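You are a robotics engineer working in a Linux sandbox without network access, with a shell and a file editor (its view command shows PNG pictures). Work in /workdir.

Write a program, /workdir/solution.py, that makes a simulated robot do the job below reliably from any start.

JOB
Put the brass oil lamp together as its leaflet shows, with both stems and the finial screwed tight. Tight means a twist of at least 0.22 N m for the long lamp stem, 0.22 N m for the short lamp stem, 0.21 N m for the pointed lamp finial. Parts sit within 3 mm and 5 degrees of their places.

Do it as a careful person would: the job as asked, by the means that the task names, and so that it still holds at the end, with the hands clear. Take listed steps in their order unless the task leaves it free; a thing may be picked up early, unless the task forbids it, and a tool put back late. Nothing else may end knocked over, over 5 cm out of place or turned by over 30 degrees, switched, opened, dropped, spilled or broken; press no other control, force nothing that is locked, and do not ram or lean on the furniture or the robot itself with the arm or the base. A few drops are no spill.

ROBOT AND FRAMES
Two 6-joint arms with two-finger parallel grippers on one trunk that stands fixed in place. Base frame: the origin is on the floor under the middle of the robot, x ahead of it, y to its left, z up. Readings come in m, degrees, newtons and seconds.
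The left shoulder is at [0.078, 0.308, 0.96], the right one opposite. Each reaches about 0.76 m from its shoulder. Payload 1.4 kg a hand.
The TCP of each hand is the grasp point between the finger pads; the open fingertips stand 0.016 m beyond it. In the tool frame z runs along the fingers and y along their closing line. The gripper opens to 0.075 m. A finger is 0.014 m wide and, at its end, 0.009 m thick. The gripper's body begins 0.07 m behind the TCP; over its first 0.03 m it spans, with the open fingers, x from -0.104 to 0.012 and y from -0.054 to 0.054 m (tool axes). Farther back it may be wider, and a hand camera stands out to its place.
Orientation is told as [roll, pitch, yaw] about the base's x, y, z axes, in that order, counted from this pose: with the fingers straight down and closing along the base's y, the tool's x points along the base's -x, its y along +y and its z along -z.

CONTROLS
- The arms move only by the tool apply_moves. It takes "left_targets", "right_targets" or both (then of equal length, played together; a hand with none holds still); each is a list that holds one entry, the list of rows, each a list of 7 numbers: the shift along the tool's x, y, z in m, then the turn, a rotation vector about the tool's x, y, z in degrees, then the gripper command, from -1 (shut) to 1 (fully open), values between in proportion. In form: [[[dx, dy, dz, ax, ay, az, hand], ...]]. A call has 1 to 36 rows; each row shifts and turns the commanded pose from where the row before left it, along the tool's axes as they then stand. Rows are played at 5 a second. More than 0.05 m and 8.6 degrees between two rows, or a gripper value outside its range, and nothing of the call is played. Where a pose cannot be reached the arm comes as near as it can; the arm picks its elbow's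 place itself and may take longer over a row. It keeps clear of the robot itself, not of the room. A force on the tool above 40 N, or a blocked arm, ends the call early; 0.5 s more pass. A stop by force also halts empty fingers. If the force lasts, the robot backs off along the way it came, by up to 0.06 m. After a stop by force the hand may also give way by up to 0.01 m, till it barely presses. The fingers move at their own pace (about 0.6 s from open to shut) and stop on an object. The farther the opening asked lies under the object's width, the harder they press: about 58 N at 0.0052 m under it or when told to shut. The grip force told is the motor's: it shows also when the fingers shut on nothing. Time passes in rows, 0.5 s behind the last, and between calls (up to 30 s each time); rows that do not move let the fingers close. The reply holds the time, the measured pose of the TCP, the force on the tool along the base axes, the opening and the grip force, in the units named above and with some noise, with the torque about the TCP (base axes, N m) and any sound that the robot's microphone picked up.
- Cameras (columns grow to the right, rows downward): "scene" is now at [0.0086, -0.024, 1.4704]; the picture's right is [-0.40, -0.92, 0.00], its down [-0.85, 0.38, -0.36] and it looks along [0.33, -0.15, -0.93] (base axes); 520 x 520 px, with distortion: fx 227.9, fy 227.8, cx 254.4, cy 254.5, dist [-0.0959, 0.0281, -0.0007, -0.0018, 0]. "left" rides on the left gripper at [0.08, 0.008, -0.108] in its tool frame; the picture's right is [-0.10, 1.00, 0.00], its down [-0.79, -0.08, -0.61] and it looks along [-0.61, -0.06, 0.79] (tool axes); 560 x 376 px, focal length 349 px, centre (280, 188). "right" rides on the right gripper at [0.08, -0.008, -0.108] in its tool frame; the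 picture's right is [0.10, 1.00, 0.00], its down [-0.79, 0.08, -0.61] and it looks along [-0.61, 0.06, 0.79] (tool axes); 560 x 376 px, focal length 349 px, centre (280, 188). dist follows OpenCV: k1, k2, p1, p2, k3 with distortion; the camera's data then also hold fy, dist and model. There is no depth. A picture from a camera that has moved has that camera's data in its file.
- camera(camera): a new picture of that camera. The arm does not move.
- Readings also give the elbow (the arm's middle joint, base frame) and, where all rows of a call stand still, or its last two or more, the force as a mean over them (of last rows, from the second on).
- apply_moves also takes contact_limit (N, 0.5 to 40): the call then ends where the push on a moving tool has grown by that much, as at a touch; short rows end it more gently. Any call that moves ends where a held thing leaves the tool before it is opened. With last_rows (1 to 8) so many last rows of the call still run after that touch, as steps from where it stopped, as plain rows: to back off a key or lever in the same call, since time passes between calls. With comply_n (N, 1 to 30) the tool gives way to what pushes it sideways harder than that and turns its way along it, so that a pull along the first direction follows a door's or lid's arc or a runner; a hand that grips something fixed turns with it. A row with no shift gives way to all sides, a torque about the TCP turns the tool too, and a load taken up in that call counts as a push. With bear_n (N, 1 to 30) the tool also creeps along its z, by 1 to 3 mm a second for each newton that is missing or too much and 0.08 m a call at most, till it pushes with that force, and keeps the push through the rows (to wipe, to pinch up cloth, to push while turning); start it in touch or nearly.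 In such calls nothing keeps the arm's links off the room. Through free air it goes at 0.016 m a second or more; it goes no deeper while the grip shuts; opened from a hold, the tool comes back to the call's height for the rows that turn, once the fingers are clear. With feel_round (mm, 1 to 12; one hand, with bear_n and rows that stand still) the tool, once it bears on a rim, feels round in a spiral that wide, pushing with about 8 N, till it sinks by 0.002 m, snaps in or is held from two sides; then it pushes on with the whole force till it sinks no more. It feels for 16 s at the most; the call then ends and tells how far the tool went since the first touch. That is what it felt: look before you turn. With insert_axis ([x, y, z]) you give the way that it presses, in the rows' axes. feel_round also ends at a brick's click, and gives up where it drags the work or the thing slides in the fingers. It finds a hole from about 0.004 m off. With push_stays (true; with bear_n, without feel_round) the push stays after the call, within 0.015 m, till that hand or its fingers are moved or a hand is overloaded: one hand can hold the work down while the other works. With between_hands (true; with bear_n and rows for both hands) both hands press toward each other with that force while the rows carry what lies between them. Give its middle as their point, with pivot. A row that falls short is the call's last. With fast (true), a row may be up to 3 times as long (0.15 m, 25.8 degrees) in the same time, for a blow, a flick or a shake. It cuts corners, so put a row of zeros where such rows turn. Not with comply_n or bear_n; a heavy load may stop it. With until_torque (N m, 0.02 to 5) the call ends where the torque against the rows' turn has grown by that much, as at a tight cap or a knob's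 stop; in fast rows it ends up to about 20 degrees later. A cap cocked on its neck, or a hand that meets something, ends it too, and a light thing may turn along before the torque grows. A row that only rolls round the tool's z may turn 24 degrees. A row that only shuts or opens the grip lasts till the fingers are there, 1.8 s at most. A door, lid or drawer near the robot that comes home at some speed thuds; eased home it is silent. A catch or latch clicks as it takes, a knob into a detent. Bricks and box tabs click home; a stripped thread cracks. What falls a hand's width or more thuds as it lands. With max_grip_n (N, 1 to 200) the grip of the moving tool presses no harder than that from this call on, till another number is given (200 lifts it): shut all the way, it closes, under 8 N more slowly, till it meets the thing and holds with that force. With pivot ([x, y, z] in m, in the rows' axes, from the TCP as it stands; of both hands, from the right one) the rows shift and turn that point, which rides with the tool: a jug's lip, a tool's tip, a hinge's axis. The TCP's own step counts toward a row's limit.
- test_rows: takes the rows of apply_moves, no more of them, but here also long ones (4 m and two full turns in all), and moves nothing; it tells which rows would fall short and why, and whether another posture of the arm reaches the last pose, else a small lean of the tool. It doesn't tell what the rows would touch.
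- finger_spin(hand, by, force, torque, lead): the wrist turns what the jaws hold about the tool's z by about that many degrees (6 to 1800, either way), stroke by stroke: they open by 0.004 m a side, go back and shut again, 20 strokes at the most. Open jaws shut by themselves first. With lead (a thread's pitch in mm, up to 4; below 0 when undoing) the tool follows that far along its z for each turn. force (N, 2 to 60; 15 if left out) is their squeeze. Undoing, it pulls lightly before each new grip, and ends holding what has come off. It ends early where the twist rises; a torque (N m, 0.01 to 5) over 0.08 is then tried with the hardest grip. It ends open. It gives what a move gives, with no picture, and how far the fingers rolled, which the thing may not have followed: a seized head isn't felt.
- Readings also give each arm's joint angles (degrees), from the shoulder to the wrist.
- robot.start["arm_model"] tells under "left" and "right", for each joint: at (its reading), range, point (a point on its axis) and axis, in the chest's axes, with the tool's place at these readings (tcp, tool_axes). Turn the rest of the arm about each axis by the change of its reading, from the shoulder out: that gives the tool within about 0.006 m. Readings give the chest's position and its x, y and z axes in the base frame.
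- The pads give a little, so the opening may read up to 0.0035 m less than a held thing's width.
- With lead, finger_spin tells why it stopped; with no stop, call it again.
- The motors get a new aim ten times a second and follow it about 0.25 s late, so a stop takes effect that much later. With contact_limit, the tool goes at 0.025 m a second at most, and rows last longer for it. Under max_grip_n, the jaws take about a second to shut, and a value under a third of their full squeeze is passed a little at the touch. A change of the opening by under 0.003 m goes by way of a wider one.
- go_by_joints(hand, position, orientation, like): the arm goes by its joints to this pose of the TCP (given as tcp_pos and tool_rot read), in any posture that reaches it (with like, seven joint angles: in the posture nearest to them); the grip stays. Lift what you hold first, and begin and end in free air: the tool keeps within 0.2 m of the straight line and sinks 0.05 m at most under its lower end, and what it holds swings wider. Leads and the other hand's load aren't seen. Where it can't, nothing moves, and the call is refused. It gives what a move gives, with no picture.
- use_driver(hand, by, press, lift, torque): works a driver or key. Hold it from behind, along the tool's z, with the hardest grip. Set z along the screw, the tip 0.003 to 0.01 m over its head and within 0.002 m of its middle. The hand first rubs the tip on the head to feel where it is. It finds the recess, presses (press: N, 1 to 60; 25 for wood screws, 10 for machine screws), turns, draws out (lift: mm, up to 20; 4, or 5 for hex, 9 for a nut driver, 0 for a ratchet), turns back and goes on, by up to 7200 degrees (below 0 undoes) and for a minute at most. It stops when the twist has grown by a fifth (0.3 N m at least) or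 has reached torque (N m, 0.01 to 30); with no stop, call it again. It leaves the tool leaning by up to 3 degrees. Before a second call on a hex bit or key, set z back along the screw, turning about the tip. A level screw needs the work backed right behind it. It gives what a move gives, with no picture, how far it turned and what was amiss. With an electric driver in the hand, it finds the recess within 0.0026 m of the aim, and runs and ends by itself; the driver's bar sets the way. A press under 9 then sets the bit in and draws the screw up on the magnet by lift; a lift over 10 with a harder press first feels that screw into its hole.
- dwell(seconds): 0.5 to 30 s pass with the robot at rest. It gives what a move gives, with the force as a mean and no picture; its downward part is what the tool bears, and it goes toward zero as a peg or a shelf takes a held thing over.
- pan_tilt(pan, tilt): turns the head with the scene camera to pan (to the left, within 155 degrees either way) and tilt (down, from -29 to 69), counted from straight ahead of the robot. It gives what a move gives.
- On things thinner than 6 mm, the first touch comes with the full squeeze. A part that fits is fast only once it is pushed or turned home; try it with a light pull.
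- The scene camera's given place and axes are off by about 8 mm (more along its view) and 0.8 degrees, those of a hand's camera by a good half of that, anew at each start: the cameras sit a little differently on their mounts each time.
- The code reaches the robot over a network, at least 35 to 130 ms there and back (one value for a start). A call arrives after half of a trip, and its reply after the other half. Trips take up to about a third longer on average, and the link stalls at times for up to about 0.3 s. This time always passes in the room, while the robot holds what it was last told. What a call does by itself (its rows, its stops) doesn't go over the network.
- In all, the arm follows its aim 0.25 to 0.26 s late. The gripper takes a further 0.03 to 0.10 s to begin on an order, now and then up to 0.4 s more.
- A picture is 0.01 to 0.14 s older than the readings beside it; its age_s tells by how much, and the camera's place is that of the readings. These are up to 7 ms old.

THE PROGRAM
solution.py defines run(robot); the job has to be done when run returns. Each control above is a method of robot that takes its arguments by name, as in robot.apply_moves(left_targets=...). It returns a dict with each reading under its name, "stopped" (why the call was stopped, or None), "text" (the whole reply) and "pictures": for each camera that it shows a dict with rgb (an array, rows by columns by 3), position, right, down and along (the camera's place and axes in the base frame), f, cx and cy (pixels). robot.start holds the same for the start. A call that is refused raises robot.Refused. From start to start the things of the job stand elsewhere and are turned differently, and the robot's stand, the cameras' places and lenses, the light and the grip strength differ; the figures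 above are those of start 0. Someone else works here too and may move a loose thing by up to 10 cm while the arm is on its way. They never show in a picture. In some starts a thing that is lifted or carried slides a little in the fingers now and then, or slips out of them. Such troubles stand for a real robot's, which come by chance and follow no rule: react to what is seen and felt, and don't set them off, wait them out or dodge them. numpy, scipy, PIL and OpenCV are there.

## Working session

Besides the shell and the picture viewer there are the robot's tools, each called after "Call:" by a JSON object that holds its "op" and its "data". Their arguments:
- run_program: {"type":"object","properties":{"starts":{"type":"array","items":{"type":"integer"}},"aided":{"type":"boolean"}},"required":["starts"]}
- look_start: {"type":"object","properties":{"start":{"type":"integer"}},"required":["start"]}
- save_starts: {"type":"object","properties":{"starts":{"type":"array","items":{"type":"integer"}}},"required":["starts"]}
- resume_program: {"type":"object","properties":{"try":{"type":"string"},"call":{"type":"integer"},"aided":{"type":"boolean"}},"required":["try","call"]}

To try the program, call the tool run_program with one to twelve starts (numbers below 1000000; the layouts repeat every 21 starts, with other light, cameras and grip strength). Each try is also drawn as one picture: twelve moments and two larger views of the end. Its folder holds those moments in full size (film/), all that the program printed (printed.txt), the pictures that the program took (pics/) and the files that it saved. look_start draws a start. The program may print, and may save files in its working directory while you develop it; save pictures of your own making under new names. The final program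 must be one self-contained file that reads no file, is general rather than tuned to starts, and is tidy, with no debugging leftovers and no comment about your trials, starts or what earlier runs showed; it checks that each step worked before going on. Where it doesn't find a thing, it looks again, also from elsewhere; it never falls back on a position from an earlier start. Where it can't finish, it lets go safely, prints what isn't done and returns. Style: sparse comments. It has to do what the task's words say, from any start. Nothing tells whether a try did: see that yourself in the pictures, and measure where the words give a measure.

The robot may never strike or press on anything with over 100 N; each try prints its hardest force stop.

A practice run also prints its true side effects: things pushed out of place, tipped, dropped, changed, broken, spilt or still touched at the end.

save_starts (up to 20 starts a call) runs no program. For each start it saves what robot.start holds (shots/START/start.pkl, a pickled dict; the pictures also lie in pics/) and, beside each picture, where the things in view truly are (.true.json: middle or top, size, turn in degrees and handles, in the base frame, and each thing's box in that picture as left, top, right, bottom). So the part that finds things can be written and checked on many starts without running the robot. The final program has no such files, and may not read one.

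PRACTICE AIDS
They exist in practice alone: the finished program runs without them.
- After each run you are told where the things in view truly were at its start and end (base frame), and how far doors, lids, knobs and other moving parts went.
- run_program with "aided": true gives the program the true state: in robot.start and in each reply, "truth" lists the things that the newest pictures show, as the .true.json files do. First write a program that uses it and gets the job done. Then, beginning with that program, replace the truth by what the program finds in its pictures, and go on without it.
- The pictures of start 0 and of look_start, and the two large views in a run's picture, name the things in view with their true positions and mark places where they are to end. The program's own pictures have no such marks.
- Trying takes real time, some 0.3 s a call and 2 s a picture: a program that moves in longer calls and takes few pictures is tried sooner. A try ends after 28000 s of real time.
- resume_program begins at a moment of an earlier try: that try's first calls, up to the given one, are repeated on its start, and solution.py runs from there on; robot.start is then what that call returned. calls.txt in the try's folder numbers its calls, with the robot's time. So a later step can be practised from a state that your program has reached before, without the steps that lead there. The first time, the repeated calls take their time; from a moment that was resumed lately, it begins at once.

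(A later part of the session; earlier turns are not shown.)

```bash
cd /workdir/runs/; cd $(ls -d */ | tail -1); grep -v "look\|in hand\|  up \| down " log.txt | cut -c1-220
```

```text
pick drip dish right 0 40
[23] shut t=47 tcp [ 660.1 -112.7  758.9] aim- [-0.2 -0.7 -1.4] [-0.1  0.3 -0.1] F [ 7.6  2.6 -0.7] M [0.0, 0.25, 0.03] op 31.0 g 58.6
TRY [0, 0] [-3.3 -0.1] h  2.2 | [-1.7 -0.1] h -2.7 [-2.2 -0.1] h -3.6 [-1.3 -0.5] h -5.7 F [-2.4  0.3 -2. ] | [-1.1  0.4] h -5.7 lean 40.4 ([0.428, -0.097, 0.825], 0)
TRY [0, 1] [-4.   0.7] h  1.5 | [-1.9  0.6] h -3.0 [-1.5  0.7] h -5.3 [-1.2  1.2] h -6.1 F [-4.2 -0.1 -1.7] | [-0.6  0.7] h -5.8 lean 40.4 ([0.428, -0.097, 0.825], 0)
TRY [0, -1] [-3.3 -0.9] h  2.8 | [-2.1 -0.9] h -1.4 [-1.9 -0.7] h -4.9 [-1.2 -0.5] h -6.2 F [-2.1  0.2 -1.1] | [-0.7  0.2] h -5.9 lean 40.4 ([0.429, -0.097, 0.825], 0)
TRY [-1.5, 0] [-4.3  0. ] h  1.9 | [-4.5  0.8] h -1.3 [-4.4  1. ] h -1.6 [-4.3  0.7] h -2.0 F [-6.5  0.6 12.3] | [-2.8  1.6] h -0.7 lean 40.4 ([0.426, -0.097, 0.83], 0)
TRY [1.5, 0] [-3.   0.7] h  1.7 | [-1.1  0.3] h -1.9 [-1.2  0.3] h -4.3 [-0.9  0. ] h -6.2 F [-0.5 -0.1 -1.2] | [-0.2  0.3] h -5.7 lean 40.4 ([0.429, -0.097, 0.825], 0)
TRY [0, 0] [-3.6  0.1] h  1.8 | [-3.2  0.6] h -1.1 [-1.9 -0.7] h -3.4 [-2.1 -0.1] h -5.6 F [-1.1  0.4 -1.6] | [-1.6  0.3] h -5.2 lean 40.5 ([0.428, -0.098, 0.825], 0)
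TRY [-3, 0.5] [-5.9  0.7] h  3.3 | [-5.3  1.8] h -1.0 [-5.3  2.2] h -1.5 [-4.8  1.4] h -1.8 F [-11.1   1.    8.8] | [-3.8  2.2] h -0.6 lean 40.4 ([0.425, -0.097, 0.83], 0)
TRY [-1.5, -1] [-5.2 -1.2] h  1.8 | [-4.2 -1.8] h -1.0 [-3.4 -1.3] h -1.3 [-3.3 -1.3] h -2.0 F [-11.2  -0.8  11. ] | [-1.9 -0.8] h -0.7 lean 40.5 ([0.428, -0.099, 0.83], 0)
TRY [0, 2] [-3.9  2. ] h  2.0 | [-2.9  2.7] h -1.1 [-2.6  2.7] h -1.6 [-2.4  2.7] h -1.8 F [-4.4 -0.2 10. ] | [-1.2  2.3] h -0.6 lean 40.5 ([0.427, -0.096, 0.83], 0)
TRY [0, 0] [-3.7 -0.4] h  2.2 | [-2.  -0.6] h -2.2 [-2.6 -0.6] h -4.0 [-1.6 -0.8] h -5.6 F [-3.2 -0.1 -2.1] | [-1.1  0.4] h -5.2 lean 40.5 ([0.429, -0.097, 0.825], 0)
TRY [-1, 0] [-4.3  0.1] h  2.8 | [-2.6 -0.6] h -2.2 [-2.6 -0. ] h -4.1 [-2.5  0.4] h -5.1 F [-0.7  0.8 -2.3] | [-1.7  0.7] h -4.8 lean 40.5 ([0.428, -0.097, 0.825], 0)
seat [-0.9 -0.3] h -40.2
   seat -0.4
CHECKPOINT long 129
pick long stem right 0 40
[138] shut t=229 tcp [342.7  34.9 808.3] aim- [-0.1 -0.5 -0.4] [-0.1  0.3 -0.2] F [-1.5 -2.5  0.5] M [0.06, -0.1, 0.01] op 32.8 g 58.0
TRY [0, 0] [-2.7 -0.3] h  1.0 | [-0.5 -0. ] h -1.1 [1.2 0.2] h -3.9 [ 1.3 -0.1] h -4.9 F [-1.6  0.3 -1.9] | [0.1 0. ] h -4.9 lean 42.7 ([0.429, -0.098, 0.872], 1)
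TRY [0, 1] [-2.7  0.4] h  2.9 | [-3.6  1. ] h -1.2 [-2.7  1.9] h -1.7 [-0.8  1.1] h -1.8 F [-3.3  0.2  2.3] | [-1.2  1.2] h -0.4 lean 44.7 ([0.427, -0.098, 0.876], 0)
TRY [0, -1] [-3.7 -1.3] h  3.4 | [-1.9 -0.2] h -1.2 [-1.4 -0.3] h -1.5 [2.1 0.6] h -2.7 F [ 1.1 -0.3 -0.3] | [0.5 0.4] h -2.1 lean 46.6 ([0.429, -0.097, 0.874], 1)
TRY [-1.5, 0] [-5.9  0.7] h  2.1 | [-5.3  1. ] h -1.2 [-2.7  1.4] h -1.7 [-1.3  1. ] h -1.6 F [-5.6 -0.3  2.7] | [-2.4  2.7] h -0.7 lean 48.8 ([0.425, -0.097, 0.876], 1)
TRY [1.5, 0] [-2.5 -0.2] h  2.8 | [-2.2 -1.3] h -2.5 [-1.2 -0.2] h -2.7 [ 1.  -1.4] h -2.9 F [-3.2  0.5  4.5] | [0.3 0. ] h -1.2 lean 50.5 ([0.428, -0.098, 0.876], 2)
TRY [0, 0] [-3.9 -0.5] h  2.0 | [-3.5 -0.8] h -1.7 [-2.3  0.2] h -2.0 [ 0.8 -0.3] h -2.2 F [-4.3  0.1  4.1] | [-1.  -0.4] h -0.6 lean 53.8 ([0.428, -0.099, 0.876], 2)
TRY [-3, 0.5] [-6.9  0.1] h  2.2 | [-5.1  0.3] h -1.0 [-4.1  1.9] h -1.2 [-1.7  1. ] h -1.4 F [-5.4 -0.   3.5] | [-2.6  2.2] h -0.3 lean 56.0 ([0.425, -0.098, 0.876], 1)
TRY [-1.5, -1] [-5.9 -0.5] h  1.6 | [-3.7 -0.3] h -1.2 [-1.4 -0.3] h -1.4 [ 0.3 -0.4] h -1.7 F [-6.   0.4  3. ] | [ 0.5 -0.5] h -0.1 lean 57.2 ([0.428, -0.099, 0.876], 1)
TRY [0, 2] [-3.2  1.8] h  2.7 | [-1.8  1.5] h -0.8 [0.2 2.4] h -1.0 [1.6 2.3] h -1.1 F [-6.4 -0.5  3.8] | [0.2 2.8] h -1.0 lean 58.9 ([0.427, -0.096, 0.876], 1)
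TRY [0, 0] [-3.2  0. ] h  2.6 | [-1.1  0.2] h -0.5 [0.8 0.6] h -1.0 [ 1.9 -0.3] h -1.1 F [-8.   1.   3.7] | [ 0.5 -0.3] h -1.2 lean 60.4 ([0.428, -0.098, 0.876], 1)
TRY [-1, 0] [-4.5  0.7] h  2.0 | [-1.8  1.6] h -0.7 [0.5 1.6] h -0.7 [2.1 0.7] h -1.0 F [-2.8  0.4  2.9] | [-0.1  0.8] h -1.2 lean 62.5 ([0.428, -0.097, 0.876], 1)
```

```bash
cd /workdir/dev; wc -l *.py; cat b.sh; cat job.py
```

```text
     7 build.py
    17 cam.py
    19 cmd.py
    56 devlog.py
    10 devrun.py
    22 e1.py
    34 f1.py
   326 finder.py
   157 hands.py
   434 job.py
    38 kin.py
     9 m0.py
    23 m1.py
    20 m2.py
    10 m3.py
    16 mont.py
    81 motion.py
    24 rect.py
    20 shapes.py
    16 sheet.py
    44 t1.py
    17 t10.py
    17 t11.py
    29 t2.py
    65 t3.py
    35 t4.py
    24 t5.py
    25 t6.py
    69 t7.py
    15 t8.py
    22 t9.py
   186 track.py
    37 u1.py
    18 u2.py
   266 vision.py
    12 w1.py
   102 x1.py
    37 x_collect.py
    10 x_grip.py
  2369 total
#!/bin/bash
cd /workdir/dev; python3 build.py vision.py shapes.py motion.py track.py finder.py hands.py job.py devlog.py devrun.py "$@"; cd ..; python3 -c "import ast;ast.parse(open('solution.py').read())"; python3 -m pyflakes solution.py 2>/dev/null | head
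from hands import *

LEANS, YAWS = np.meshgrid(np.arange(20, 61, 5), np.arange(-85, 86, 5), indexing='ij')
SHY, STANDOFF, JAW_ROOM = 0.003, 0.09, 0.02
CARRY_GRIP, SCREW_GRIP = 60, 28


def open_width(part):
    return min(FULL_OPENING, part.shape.width + JAW_ROOM)


def hold(body, yaw, lean):
    """The tool pose that takes an upright part."""
    return body.at(body.shape.grip) - SHY * toward(yaw), attitude(yaw, lean)


class Job:
    def __init__(self, robot):
        self.robot, estimate = robot, Estimate()
        self.arms = {name: Arm(robot, name, estimate) for name in ('left', 'right')}
        self.sight = Sight(robot, estimate, self.arms)
        self.room = Room(self.sight)
        self.parts, self.foot = self.sight.parts, self.sight.parts[0]
        self.random = np.random.default_rng(0)

    # Finding things

    def get_bearings(self):
        sight = self.sight
        for name, arm in self.arms.items():
            arm.camera_fitted = sight.fit_fingers(sight.prepare(View(self.robot.start['pictures'][name]), name))
            arm.drive(arm.spaced([arm.aim, arm.solve(*arm.home)[0]]))
        for pan in (0, -35, 35, None):
            view = sight.take('scene')
            if sight.first_sight(view):
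                break
            if pan is None:
                raise Trouble('the foot and the drip dish are not to be seen')
            self.robot.pan_tilt(pan=pan, tilt=65)
        self.survey(self.nearer_first(self.parts[1].body())[0])
        sight.map_table(view)
        tell(self, *self.parts)  #dev

    def nearer_first(self, body):
        return sorted(self.arms.values(), key=lambda arm: np.linalg.norm(body.base - arm.chain.base))

    def viewpoints(self, arm, spots, margin):
        """Free poses, picked at random, in which the hand's camera faces one of the spots."""
        n = 400
        spots = spots[self.random.integers(len(spots), size=n)]
        yaw, lean, roll, back = self.random.uniform([-55, 0, -20, 0.08], [55, 45, 20, 0.24], (n, 4)).T
        R = attitude(heading((spots - arm.chain.base).T) + yaw, lean, roll)
        p = spots - R @ arm.mount[1][:, 2] * back[:, None] + R @ arm.mount[1][:, 1] * 0.05
        joints, slack = arm.solve(p, R)
        ok = (slack > 6) & (self.room.gaps(arm, joints, FULL_OPENING) > margin) & ((p + R @ arm.mount[0])[:, 0] > 0.18)
        return joints[ok]

    def survey(self, arm):
        """Looks at the parts from many sides, which tells how the arm truly stands."""
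        self.clear_for(arm)
        visited = []
        for k in range(8):
            spots = np.array([part.body().base for part in self.parts if part.found])
            if not len(spots):
                raise Trouble('the parts are out of sight')
            choices = self.viewpoints(arm, 0.6 * spots + 0.4 * spots.mean(axis=0), 0.09 if k < 2 else 0.05)
            if not len(choices):
                continue
            novelty = np.min([np.linalg.norm((choices - joints) * [2, 1, 1, 1, 1, 1], axis=1) for joints in visited]
                             or [-np.abs(choices[:, 4])], axis=0)
            visited.append(choices[novelty.argmax()])
            self.room.go(arm, *arm.truly(visited[-1])[:2])
            self.sight.look(arm.name)
        arm.calibrated = True

    def park(self, arm):
        if np.linalg.norm(arm.pose()[0] - arm.home[0]) > 0.03:
            self.room.go(arm, *arm.home)

    def clear_for(self, arm):
        for other in self.arms.values():
            if other is not arm:
                self.park(other)

    def use(self, arm):
        self.clear_for(arm)
        if not arm.calibrated:
            self.survey(arm)

    def find(self, *parts):
        """Makes sure that the parts' places are known, looking from elsewhere if need be."""
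        self.sight.look('scene')
        for attempt in range(9):
            if all(part.found for part in parts):
                return
            arm = next(arm for arm in self.arms.values() if arm.calibrated)
            if attempt % 3 == 0:
                self.clear_for(None)
                if attempt:
                    self.robot.pan_tilt(pan=heading(self.foot.body().base) + (20 if attempt % 2 else -20), tilt=65)
                self.sight.look('scene')
                continue
            spots = np.array([part.body().base for part in parts if part.parent and not part.found]
                             or [self.foot.body().base]) + self.random.normal(0, 0.07, (50, 1, 3)) * [1, 1, 0]
            for joints in self.viewpoints(arm, spots.reshape(-1, 3), 0.1)[:1]:
                self.room.go(arm, *arm.truly(joints)[:2])
                self.sight.look(arm.name)
        if lost := [part.shape.name for part in parts if not part.found]:
            raise Lost('cannot find the ' + ' and the '.join(lost))

    # Planning

    def ease(self, arm, part, p, R, shifts, **options):
        """How much room an arm has at poses and their shifts: 0 is just enough, 1 is plenty."""
        ease = 1
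        for shift in shifts:
            joints, slack = arm.solve(p + shift, R)
            gap = self.room.gaps(arm, joints, open_width(part), part, load=False, **options)
            ease = np.minimum(ease, np.minimum((slack - 1.5) / 12, (gap - 0.003) / 0.012))
        return ease

    def seat_height(self, part):
        return sum(shape.seat for shape in LEAFLET_ORDER[:self.parts.index(part)])

    def tip_height(self, part):
        return max(self.seat_height(other) + other.shape.height for other in self.parts[:self.parts.index(part)])

    def on_lamp(self, part, height):
        lamp = self.foot.body()
        return Body(part.shape, lamp.at(height), lamp.axis)

    def height(self, part):
        lamp = self.foot.body()
        return (part.body().base - lamp.base) @ lamp.axis

    def mounting_leans(self, arm, part):
        """For each lean, the room that the arm has to bring a part onto the lamp."""
        body = self.on_lamp(part, self.seat_height(part))
        p, R = hold(body, heading(body.base - arm.chain.base) + YAWS, LEANS)
        rise = self.tip_height(part) - self.seat_height(part) + 0.015
        ease = self.ease(arm, part, p, R, (0, rise * UP, -0.05 * R[..., 2]), without=[part])
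        return (ease - np.abs(YAWS) / 200).max(axis=1, keepdims=True)

    def grasp(self, arm, part, body, leans=1, **options):
        """The best heading and lean to take a part standing as this body, and the room that they leave."""
        yaws = heading(body.base - arm.chain.base) + YAWS
        p, R = hold(body, yaws, LEANS)
        shifts = 0, 0.03 * UP, -0.04 * R[..., 2], -STANDOFF * R[..., 2]
        ease = np.minimum(leans, self.ease(arm, part, p, R, shifts, **options))
        best = np.argmax(ease + 5 * (ease > 0) - np.abs(YAWS) / 150 - np.abs(LEANS - 38) / 50)
        return yaws.flat[best], LEANS.flat[best], ease.flat[best]

    def free_spots(self, part, near):
        """Places on the bare table with room round them, the nearest first."""
        spots = Plan.points(self.sight.table)[::4, ::4].reshape(-1, 3)
        room = np.min([self.sight.on_bare(spots), self.sight.on_table(spots) - 0.02]
                      + [np.linalg.norm((spots - other.body().base)[:, :2], axis=1) - other.shape.radius - 0.025
                         for other in self.parts if other.parent and other is not part], axis=0)
        spots = spots[(room > part.shape.radius) & (spots[:, 0] > 0.27)]
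        return spots[np.argsort(np.linalg.norm(spots - near, axis=1))]

    # Handling

    def see(self, arm, part, least=0.55):
        """Looks at a part on the table or the lamp, which has to be where it was."""
        before = part.body().base
        (self.foot if part.parent is self.foot else part).loosen([0.002, 0.002, 0])
        share = self.sight.look(arm.name).get(part, 0)
        if not part.found or np.linalg.norm(part.body().base - before) > 0.02:
            raise Trouble(f'the {part.shape.name} has been moved')
        if share < least:
            part.known = part.mounted or part is self.foot
            raise Trouble(f'the {part.shape.name} does not look as it should')

    def reach(self, arm, part, yaw, lean):
        """Brings the open fingers round a part."""
        p, R = hold(part.body(), yaw, lean)
        self.room.go(arm, p - STANDOFF * R[:, 2], R)
        arm.jaws(open_width(part))
        self.see(arm, part)
        arm.line(hold(part.body(), yaw, lean)[0] - 0.035 * R[:, 2], R)
        self.see(arm, part)
        arm.nudge(*hold(part.body(), yaw, lean))
        self.see(arm, part, 0.4)
        arm.settle(*hold(part.body(), yaw, lean), 0.0015)

    def pinch(self, arm, part, force):
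        arm.jaws(0, force)
        state(self, 'shut', arm)  #dev
        if abs(arm.opening - part.shape.width + 0.001) > 0.006:
            raise Trouble(f'the fingers did not close on the {part.shape.name}')

    def pick(self, arm, part, yaw, lean):
        say('pick', part.shape.name, arm.name, round(yaw - heading(part.body().base - arm.chain.base)), lean)  #dev
        self.reach(arm, part, yaw, lean)
        self.pinch(arm, part, CARRY_GRIP)
        body, (p, R) = part.body(), arm.pose()
        body.base += R[:, 1] * ((p - body.at(part.shape.grip)) @ R[:, 1])
        part.put(arm, body, 0.0007, 0.7)
        arm.held, arm.payload = part, 0.8 * part.shape.mass
        in_hand(self, arm)  #dev
        arm.line(p + 0.035 * UP, R)
        self.check_load(arm)

    def check_load(self, arm):
        """Sees how the held part sits in the fingers now; returns what else is seen."""
        part = arm.held
        for shift, tilt in ((0.0005, 0.7), (0.005, 8), (0.012, 20)):
            part.loosen(shift, tilt)
            seen = self.sight.look(arm.name)
            in_hand(self, arm)  #dev
            if arm.opening < 0.01:
                break
            if seen.get(part, 0) > 0.5:
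                return seen
        raise Trouble(f'the {part.shape.name} has slipped')

    def carrying(self, arm, body, yaw):
        """The tool pose that holds its load as this body, with the fingers pointing toward a heading."""
        load, (p, R) = arm.held.body(), arm.pose()
        T = frame(body.axis, toward(yaw)) @ frame(load.axis, R[:, 2]).T
        return body.base + T @ (p - load.base), T @ R

    def carrying_yaw(self, arm, body, rise):
        """The best heading to set the load down as this body from above, or None."""
        yaws = heading(body.base - arm.chain.base) + YAWS[0]
        p, R = (np.array(column) for column in zip(*(self.carrying(arm, body, yaw) for yaw in yaws)))
        ease = self.ease(arm, arm.held, p, R, (0, rise * UP, -0.05 * R[..., 2]))
        best = np.argmax(ease + 5 * (ease > 0) - np.abs(YAWS[0]) / 100)
        return yaws[best] if ease[best] > 0 else None

    def let_go(self, arm, parent):
        part, body = arm.held, arm.held.body()
        arm.held, arm.payload = None, 0.0
        arm.jaws(open_width(part))
        if parent is self.foot:
            height = self.height(part) if part.shape.tight else self.seat_height(part)
            part.put(parent, self.on_lamp(part, height), [0.0005, 0.0005, 0.003], 0.5)
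        else:
            self.sight.stand(part, Body(part.shape, [*body.base[:2], self.sight.table]), 0.004)

    def back_off(self, arm, by=0.06):
        p, R = arm.aimed()
        arm.line(p - by * R[:, 2], R)

    def put_down(self, arm, spots):
        """Stands the load on the first of the spots that the arm reaches."""
        for spot in spots[:150]:
            body = Body(arm.held.shape, spot)
            if (yaw := self.carrying_yaw(arm, body, 0.03)) is not None:
                break
        else:
            raise Trouble('there is no place to put a part down')
        p, R = self.carrying(arm, body, yaw)
        self.room.go(arm, p + 0.025 * UP, R)
        self.check_load(arm)
        p, R = self.carrying(arm, body, yaw)
        arm.nudge(p + 0.01 * UP, R)
        arm.line(p - 0.003 * UP, R, 0.002, contact_limit=8)
        self.let_go(arm, self.sight.top)
        self.back_off(arm)

    # Mounting

    def watch_lamp(self, arm):
        before = self.foot.body().base
        self.foot.loosen([0.001, 0.001, 0])
        seen = self.check_load(arm)
        if not self.foot.found:
            self.sight.look('scene')
        if not self.foot.found or not any(part.whole is self.foot for part in seen):
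            raise Trouble('the lamp is out of sight')
        return np.linalg.norm(self.foot.body().base - before) < 0.01

    def hover(self, arm, part):
        """Holds a part just over the stud; returns the tool's heading."""
        tip, seat = self.tip_height(part), self.seat_height(part)
        for _ in range(3):
            yaw = self.carrying_yaw(arm, self.on_lamp(part, seat), tip - seat + 0.02)
            if yaw is None:
                break
            self.room.go(arm, *self.carrying(arm, self.on_lamp(part, tip + 0.02), yaw))
            if self.watch_lamp(arm):
                self.sight.look('scene')
                return yaw
        raise Trouble(f'cannot bring the {part.shape.name} over the lamp')

    def thread(self, arm, part):
        """Lowers the held part over the stud."""
        tip, seat = self.tip_height(part), self.seat_height(part)
        yaw = self.hover(arm, part)

        def over(height):
            return self.carrying(arm, self.on_lamp(part, height), yaw)

        for attempt in range(6):
            for k, above in enumerate((0.012, 0.008, 0.005, 0.004, 0.004, 0.004, 0.004)):
                arm.nudge(*over(tip + above))
                if k in (0, 2) and not self.watch_lamp(arm):
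                    raise Trouble('the lamp has been moved')
                off = (part.body().base - self.foot.body().at(tip))[:2]
                say('   off', off * 1000, 'h %.1f' % ((self.height(part) - tip) * 1000))  #dev
                if k > 1 and np.linalg.norm(off) < 0.0008:
                    break
            tell(self, self.foot, part)  #dev
            arm.line(*over(tip - 0.0105), 0.002, contact_limit=8)
            state(self, 'down', arm)  #dev
            self.watch_lamp(arm)
            say('   off', (part.body().base - self.foot.body().at(tip))[:2] * 1000, 'h %.1f' % ((self.height(part) - tip) * 1000))  #dev
            tell(self, self.foot, part)  #dev
            if self.height(part) < tip - 0.005:
                break
        else:
            raise Trouble(f'the {part.shape.name} does not go on the stud')
        if not part.shape.tight:
            for _ in range(3):
                arm.line(*over(seat - 0.002), 0.003, contact_limit=10)
                state(self, 'seated', arm)  #dev
                say('   h %.1f' % ((self.height(part) - seat) * 1000))  #dev
                if self.height(part) < seat + 0.003:
                    break
        self.let_go(arm, self.foot)
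        self.back_off(arm)

    def stroke(self, arm, part):
        """The lean and the first and last headings of the longest stroke round a part on the lamp."""
        body = part.body()
        yaws = heading(body.base - arm.chain.base) + YAWS
        p, R = hold(body, yaws, LEANS)
        ok = (self.ease(arm, part, p, R, [0]) > 0.4) & (np.abs(YAWS) <= 65)
        ok &= self.ease(arm, part, p, R, [-STANDOFF * R[..., 2]]) > 0
        runs = [(lean, *row[where][[-1, 0]]) for lean, row, line in zip(LEANS[:, 0], yaws, ok)
                for where, in ndimage.find_objects(ndimage.label(line)[0])]
        return max(runs, key=lambda run: run[1] - run[2] - abs(run[0] - 35), default=(0, 0, 0))

    def swing(self, arm, part, lean, start, end, step, sink=0.0, **options):
        """Turns the tool round a part's axis."""
        s = np.linspace(0, 1, int(abs(end - start) / step) + 2)[1:]
        p, R = hold(part.body(), start + s * (end - start), lean)
        return arm.drive(arm.solve(p - sink * s[:, None] * UP, R)[0], **options)

    def screw(self, part):
        """Turns a part down its thread, stroke by stroke, till it is tight."""
        strokes = {arm: self.stroke(arm, part) for arm in self.arms.values()}
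        arm = max(strokes, key=lambda arm: strokes[arm][1] - strokes[arm][2] + 60 * arm.calibrated)
        self.use(arm)
        lean, first, last = self.stroke(arm, part)
        say('screw', arm.name, lean, first, last)  #dev
        if first - last < 25:
            raise Trouble(f'there is no room to turn the {part.shape.name}')
        self.reach(arm, part, first, lean)
        seat, turned, snug = self.seat_height(part), 0, False
        while turned < 3000:
            self.pinch(arm, part, SCREW_GRIP)
            end = max(last, first - 50) if snug else last
            stopped = self.swing(arm, part, lean, first, end, *((2, 0) if snug else (6, 0.001)),
                                 until_torque=part.shape.tight + (0.12 if snug else 0))
            now = first + (heading(arm.aimed()[1][:, 2]) - first + 180) % 360 - 180
            turned += max(first - now, 30)
            state(self, 'turned %d %d' % (first - now, turned), arm)  #dev
            if snug: arm.drive([arm.aim - arm.lead] * 3); state(self, 'still', arm)  #dev
            arm.jaws(open_width(part))
            arm.lead = np.zeros(6)
            self.swing(arm, part, lean, now, first, 7)
            part.loosen([0.0002, 0.0002, 0.001], 0.2)
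            self.see(arm, part, 0.4)
            say('   h %.1f' % ((self.height(part) - seat) * 1000), true_of(self, part), true_of(self, self.foot))  #dev
            if snug and stopped and self.height(part) < seat + 0.002:
                self.back_off(arm)
                return
            snug = stopped
            arm.settle(*hold(part.body(), first, lean), 0.0015)
        raise Trouble(f'the {part.shape.name} does not come tight')

    def fetch(self, part):
        """Picks a part up with an arm that can mount it; returns that arm."""
        for arm in sorted(self.arms.values(), key=lambda arm: not arm.calibrated):
            if self.grasp(arm, part, part.body(), self.mounting_leans(arm, part))[2] > 0:
                self.use(arm)
                yaw, lean, ease = self.grasp(arm, part, part.body(), self.mounting_leans(arm, part))
                if ease > 0:
                    self.pick(arm, part, yaw, lean)
                    return arm
        raise Lost(f'the {part.shape.name} is out of reach')

    def check_seat(self, part):
        arm = min(self.arms.values(), key=lambda arm: np.linalg.norm(arm.pose()[0] - part.body().base))
        part.loosen([0.0002, 0.0002, 0.002])
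        self.see(arm, part)
        say('   seat %.1f' % ((self.height(part) - self.seat_height(part)) * 1000))  #dev
        if abs(self.height(part) - self.seat_height(part)) > 0.0025:
            raise Trouble(f'the {part.shape.name} is not on its seat')
        part.mounted = True

    def recover(self):
        """Gets the hands empty and out of the way."""
        for arm in self.arms.values():
            arm.lead = np.zeros(6)
            if arm.held:
                arm.drive([arm.aim] * 4)
                if arm.opening < 0.01:
                    part, arm.held, arm.payload = arm.held, None, 0.0
                    self.sight.stand(part, Body(part.shape, [*part.body().base[:2], self.sight.table]), 0.1)
                    part.known = False
                else:
                    self.put_down(arm, self.free_spots(arm.held, arm.pose()[0]))
            arm.jaws(FULL_OPENING if arm.opening < 0.01 else max(arm.opening, min(0.055, arm.opening + JAW_ROOM)))
            if self.room.gaps(arm, arm.joints, arm.opening) < 0.015:
                self.back_off(arm)

    def mount(self, part):
        for attempt in range(6):
            try:
                if attempt:
                    self.recover()
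                self.find(self.foot, part)
                if part.parent is not self.foot:
                    self.thread(self.fetch(part), part)
                if part.shape.tight:
                    self.screw(part)
                return self.check_seat(part)
            except Lost:
                raise
            except Trouble as trouble:
                say('TROUBLE', trouble); print('trouble:', part.shape.name, str(trouble)[:70])  #dev
                last = trouble
        raise last

    def build(self):
        self.get_bearings()
        for part in self.parts[1:]:
            checkpoint(self, part.shape.name.split()[0])  #dev
            self.mount(part)
        self.clear_for(None)
```

```bash
cd /workdir/dev; cat hands.py; cat motion.py
```

```text
from finder import *


class Trouble(Exception):
    """A step did not work; it may be tried again."""


class Lost(Trouble):
    """A step cannot be done."""


class Arm(Limb):
    """Moves one arm through true poses."""

    def __init__(self, robot, name, estimate):
        super().__init__(robot.start, name, estimate)
        self.robot, self.aim, self.grip = robot, self.joints, 1.0
        self.lead = np.zeros(6)
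        self.held, self.calibrated = None, False
        side = np.sign(self.chain.base[1])
        self.home = self.chain.base + [0.12, 0.19 * side, 0.02], attitude(50 * side, 10)

    def drive(self, path, **options):
        """Plays a row for each set of joint readings; tells whether a stop that was asked for came."""
        path = np.array(path) + self.lead
        corners = np.vstack([self.aim, path])
        p, R = self.chain.forward(corners)[:2]
        back = np.swapaxes(R[:-1], 1, 2)
        rows = np.c_[np.einsum('nij,nj->ni', back, np.diff(p, axis=0)), np.degrees(rotvec(back @ R[1:])),
                     np.full(len(path), self.grip)]
        for k in range(0, len(rows), 36):
            self.reply = self.robot.apply_moves(**{self.name + '_targets': [rows[k:k + 36].tolist()]}, **options)
            self.note(self.reply)
            self.aim = path[k:k + 36][-1]
            if self.reply['stopped']:
                self.aim = self.joints
                if 'contact_limit' in options or 'until_torque' in options:
                    return True
                raise Trouble(self.reply['stopped'])
        return False

    def spaced(self, corners, step=0.03, turn_step=7.0):
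        """Joint readings along straight stretches between corners, eased at both ends."""
        corners = np.array(corners)
        s = np.linspace(0, len(corners) - 1, 20 * len(corners))
        fine = np.column_stack([np.interp(s, np.arange(len(corners)), column) for column in corners.T])
        p, R = self.chain.forward(fine)[:2]
        cost = np.maximum.reduce([np.linalg.norm(np.diff(p, axis=0), axis=1) / step,
                                  np.degrees(np.linalg.norm(rotvec(R[1:] @ np.swapaxes(R[:-1], 1, 2)), axis=1))
                                  / turn_step, np.degrees(np.abs(np.diff(fine, axis=0)).max(axis=1)) / (1.5 * turn_step)])
        done = np.r_[0, np.cumsum(cost + 1e-9)]
        n = int(done[-1]) + 2
        pace = np.cumsum(np.minimum(1, 0.4 * np.minimum(np.arange(n + 1) + 1, n + 1 - np.arange(n + 1))))
        return np.column_stack([np.interp(pace * done[-1] / pace[-1], done, column) for column in fine.T])

    def line(self, p, R, step=0.015, **options):
        return self.drive(self.solve(*between(self.pose(), (p, R), step, 4))[0], **options)

    def aimed(self):
        return self.truly(self.aim - self.lead)[:2]

    def nudge(self, p, R):
        """Goes to a pose nearby, allowing for how far the arm has come to rest off its aim."""
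        self.lead = np.clip(self.lead + 0.75 * (self.aim - self.lead - self.joints), -0.12, 0.12)
        self.drive(self.spaced([self.aim - self.lead, self.solve(p, R)[0]], 0.012, 4))

    def settle(self, p, R, within=0.001):
        for _ in range(4):
            if np.linalg.norm(self.pose()[0] - p) < within:
                return
            self.nudge(p, R)

    def jaws(self, opening, force=200):
        """Opens to a width in m, or shuts on whatever is there with a force."""
        self.grip = np.clip(2 * opening / FULL_OPENING - 1, -1, 1)
        self.drive([self.aim - self.lead] * 2, max_grip_n=force)


class Room:
    """Knows what the arms must keep clear of, and finds ways round it."""

    TRUNK_FRONT = 0.125

    def __init__(self, sight):
        self.sight, self.random = sight, np.random.default_rng(1)

    def gaps(self, arm, joints, opening, target=None, load=True, without=()):
        """The least distance between the arm with its load and anything else, for each set of joint readings."""
        centres, radii = arm.balls(joints, opening)
        fingers = np.arange(len(radii)) < 2 * len(FINGER_BALLS)
        trunk = np.maximum(centres[..., 0] - self.TRUNK_FRONT, np.abs(centres[..., 1]) - 0.36)
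        trunk = np.maximum(trunk, centres[..., 2] - 0.98)
        trunk[..., -4:] = 1
        height = centres[..., 2] - self.sight.table
        gap = np.minimum.reduce([height, trunk, np.maximum(self.sight.in_room(centres), height - 0.3)]) - radii
        bodies = {part: part.body() for part in self.sight.parts
                  if part.parent and part is not arm.held and part not in without}
        for part, body in bodies.items():
            gap = np.minimum(gap, body.gap(centres) - radii + (part is target) * fingers)
        gap = gap.min(axis=-1)
        if arm.held and load:
            p, R = arm.pose()
            skin = (arm.held.body().skin() - p) @ R
            p, R = arm.truly(joints)[:2]
            skin = p[..., None, :] + skin @ np.swapaxes(R, -1, -2)
            gap = np.minimum(gap, skin[..., 2].min(axis=-1) - self.sight.table)
            for body in bodies.values():
                gap = np.minimum(gap, body.gap(skin).min(axis=-1) - 0.002)
        return gap

    def route(self, arm, goal, margin):
        """Corners of a free way from the arm's readings to the goal."""
        start, opening = arm.joints, arm.opening
        ends = self.gaps(arm, np.array([start, goal]), opening)
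        here, there = (arm.truly(joints)[0] for joints in (start, goal))

        def free(a, b):
            path = np.vstack([a, arm.spaced([a, b], 0.012, 5)])
            p = arm.chain.forward(path)[0]
            need = np.minimum(margin, np.minimum(ends[0] + 0.3 * np.linalg.norm(p - here, axis=1),
                                                 ends[1] + 0.3 * np.linalg.norm(p - there, axis=1)) - 0.006)
            return (self.gaps(arm, path, opening) > need).all()

        def length(a, b):
            return np.linalg.norm((a - b) * [1, 1, 1, 0.5, 0.5, 0.3], axis=-1)

        if free(start, goal):
            return [start, goal]
        n = 500
        blend = np.clip(self.random.uniform(-0.4, 1.4, (n, 1)), 0, 1)
        p, R = arm.truly(start + blend * (goal - start))[:2]
        p = p + (self.random.normal(0, 1, (n, 3)) + 1.2 * UP) * self.random.uniform(0.02, 0.12, (n, 1))
        vias, slack = arm.solve(p, R)
        vias = vias[slack > 2]
        vias = vias[self.gaps(arm, vias, opening) > margin]
        vias = vias[np.argsort(length(start, vias) + length(vias, goal))][:120]
        first, last = [], []
        for via in vias:
            reached, leads_on = free(start, via), free(via, goal)
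            if reached and leads_on:
                return [start, via, goal]
            first += [via] * reached.item()
            last += [via] * leads_on.item()
        pairs = sorted(((a, b) for a in first for b in last),
                       key=lambda pair: length(start, pair[0]) + length(*pair) + length(pair[1], goal))
        for a, b in pairs[:300]:
            if free(a, b):
                return [start, a, b, goal]
        raise Trouble('no free way for the arm')

    def go(self, arm, p, R):
        goal, slack = arm.solve(p, R)
        if slack < 0:
            raise Trouble('a pose is out of reach')
        corners = self.route(arm, goal, 0.025 if arm.calibrated else 0.05)
        arm.lead = np.zeros(6)
        arm.drive(arm.spaced([arm.aim] + corners[1:]))
from shapes import *

TOOL_DOWN = np.diag([-1.0, 1.0, -1.0])
TOOL_AHEAD = np.array([[0.0, 0, 1], [0, 1, 0], [-1, 0, 0]])
WRIST = np.array([-0.044, 0.0, -0.1663])
UPPER_ARM, FOREARM, WRIST_LINK, SHOULDER_OUT, FOREARM_BEND = 0.264, 0.2522, 0.074, 0.02, 76.24
FULL_OPENING = 0.075


def attitude(yaw, lean, roll=0.0):
    """Tool axes with the fingers leaning from straight down toward the heading yaw."""
    angles = np.stack(np.broadcast_arrays(-np.asarray(roll), -np.asarray(lean), yaw), axis=-1)
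    R = Rotation.from_euler('zyz', angles.reshape(-1, 3), degrees=True).as_matrix()
    return R.reshape(*angles.shape, 3) @ TOOL_DOWN


def between(start, end, step=0.025, turn_step=7.5):
    """Poses on the straight way from one pose to another, the first left out."""
    (p0, R0), (p1, R1) = start, end
    w = rotvec(R1 @ R0.T)
    n = int(max(np.linalg.norm(p1 - p0) / step, np.degrees(np.linalg.norm(w)) / turn_step)) + 1
    s = np.arange(1, n + 1)[:, None] / n
    return p0 + s * (p1 - p0), turn(s * w) @ R0


def dot(a, b):
    return np.sum(a * b, axis=-1)


class Chain:
    """An arm's geometry. Its joints are yaw, lift, bend, flex, swing and roll, in radians."""

    MASSES = np.triu(np.ones((6, 5)), -1) * [1.2, 1.0, 0.45, 0.4, 0.7]

    def __init__(self, model, chest):
        self.base = np.array([*model['point'][0][:2], 0.0]) + chest
        side = np.sign(model['axis'][0][2])
        limits = np.array(model['range'], float)[[0, 1, 3, 4, 5, 6]].T
        limits = (limits - [0, 0, 90 - FOREARM_BEND, FOREARM_BEND - 90, 90, 0]) * [side, 1, 1, 1, -side, side]
        self.low, self.high = np.radians(np.sort(limits, axis=0))

    def inverse(self, p, R):
        """Joints for a pose, and by how much the arm is short of it."""
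        wrist = p + R @ WRIST - self.base
        yaw = np.arctan2(wrist[..., 1], wrist[..., 0])
        out = toward(np.degrees(yaw))
        side = np.cross(UP, out)
        along = R[..., 2]
        pitch = np.arctan2(-along[..., 2], dot(along, out))
        swing = np.arcsin(np.clip(dot(along, side), -1, 1))
        roll = np.arctan2(dot(R[..., 0], side), dot(R[..., 1], side))
        far = dot(wrist, out) - SHOULDER_OUT - WRIST_LINK * np.cos(pitch)
        high = wrist[..., 2] + WRIST_LINK * np.sin(pitch)
        span = np.hypot(far, high)
        bend = np.arccos(np.clip((span ** 2 - UPPER_ARM ** 2 - FOREARM ** 2) / (2 * UPPER_ARM * FOREARM), -1, 1))
        lift = np.arctan2(far, high) - np.arctan2(FOREARM * np.sin(bend), UPPER_ARM + FOREARM * np.cos(bend))
        joints = np.stack([yaw, lift, bend, pitch + np.pi / 2 - lift - bend, swing, roll], axis=-1)
        return joints, span - UPPER_ARM - FOREARM

    def forward(self, joints):
        """The tool's pose, and each joint's place and axis."""
        yaw, lift, bend, flex, swing, roll = np.moveaxis(joints, -1, 0)[..., None]
        out = toward(np.degrees(yaw[..., 0]))
        side = np.cross(UP, out)
        upper, fore, link = (np.sin(a) * out + np.cos(a) * UP for a in (lift, lift + bend, lift + bend + flex))
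        points = self.base + np.cumsum(np.stack(
            [0 * out, SHOULDER_OUT * out, UPPER_ARM * upper, FOREARM * fore, WRIST_LINK * link, 0 * out], -2), axis=-2)
        normal = np.cross(link, side)
        z = np.cos(swing) * link + np.sin(swing) * side
        y = np.cos(roll) * np.cross(normal, z) + np.sin(roll) * normal
        R = np.stack([np.cross(y, z), y, z], axis=-1)
        return points[..., 5, :] - R @ WRIST, R, points, np.stack([0 * out + UP, side, side, side, normal, z], -2)

    def loads(self, joints, payload):
        """The torque of gravity about each joint."""
        p, R, points, axes = self.forward(joints)
        centres = np.concatenate([(points[..., 1:5, :] + points[..., 2:, :]) / 2,
                                  (p + R @ [-0.03, 0, -0.09])[..., None, :]], axis=-2)
        levers = (self.MASSES @ centres + payload * p[..., None, :]
                  - (self.MASSES.sum(axis=1)[:, None] + payload) * points)
        return dot(axes, np.cross(levers, -9.81 * UP))
```

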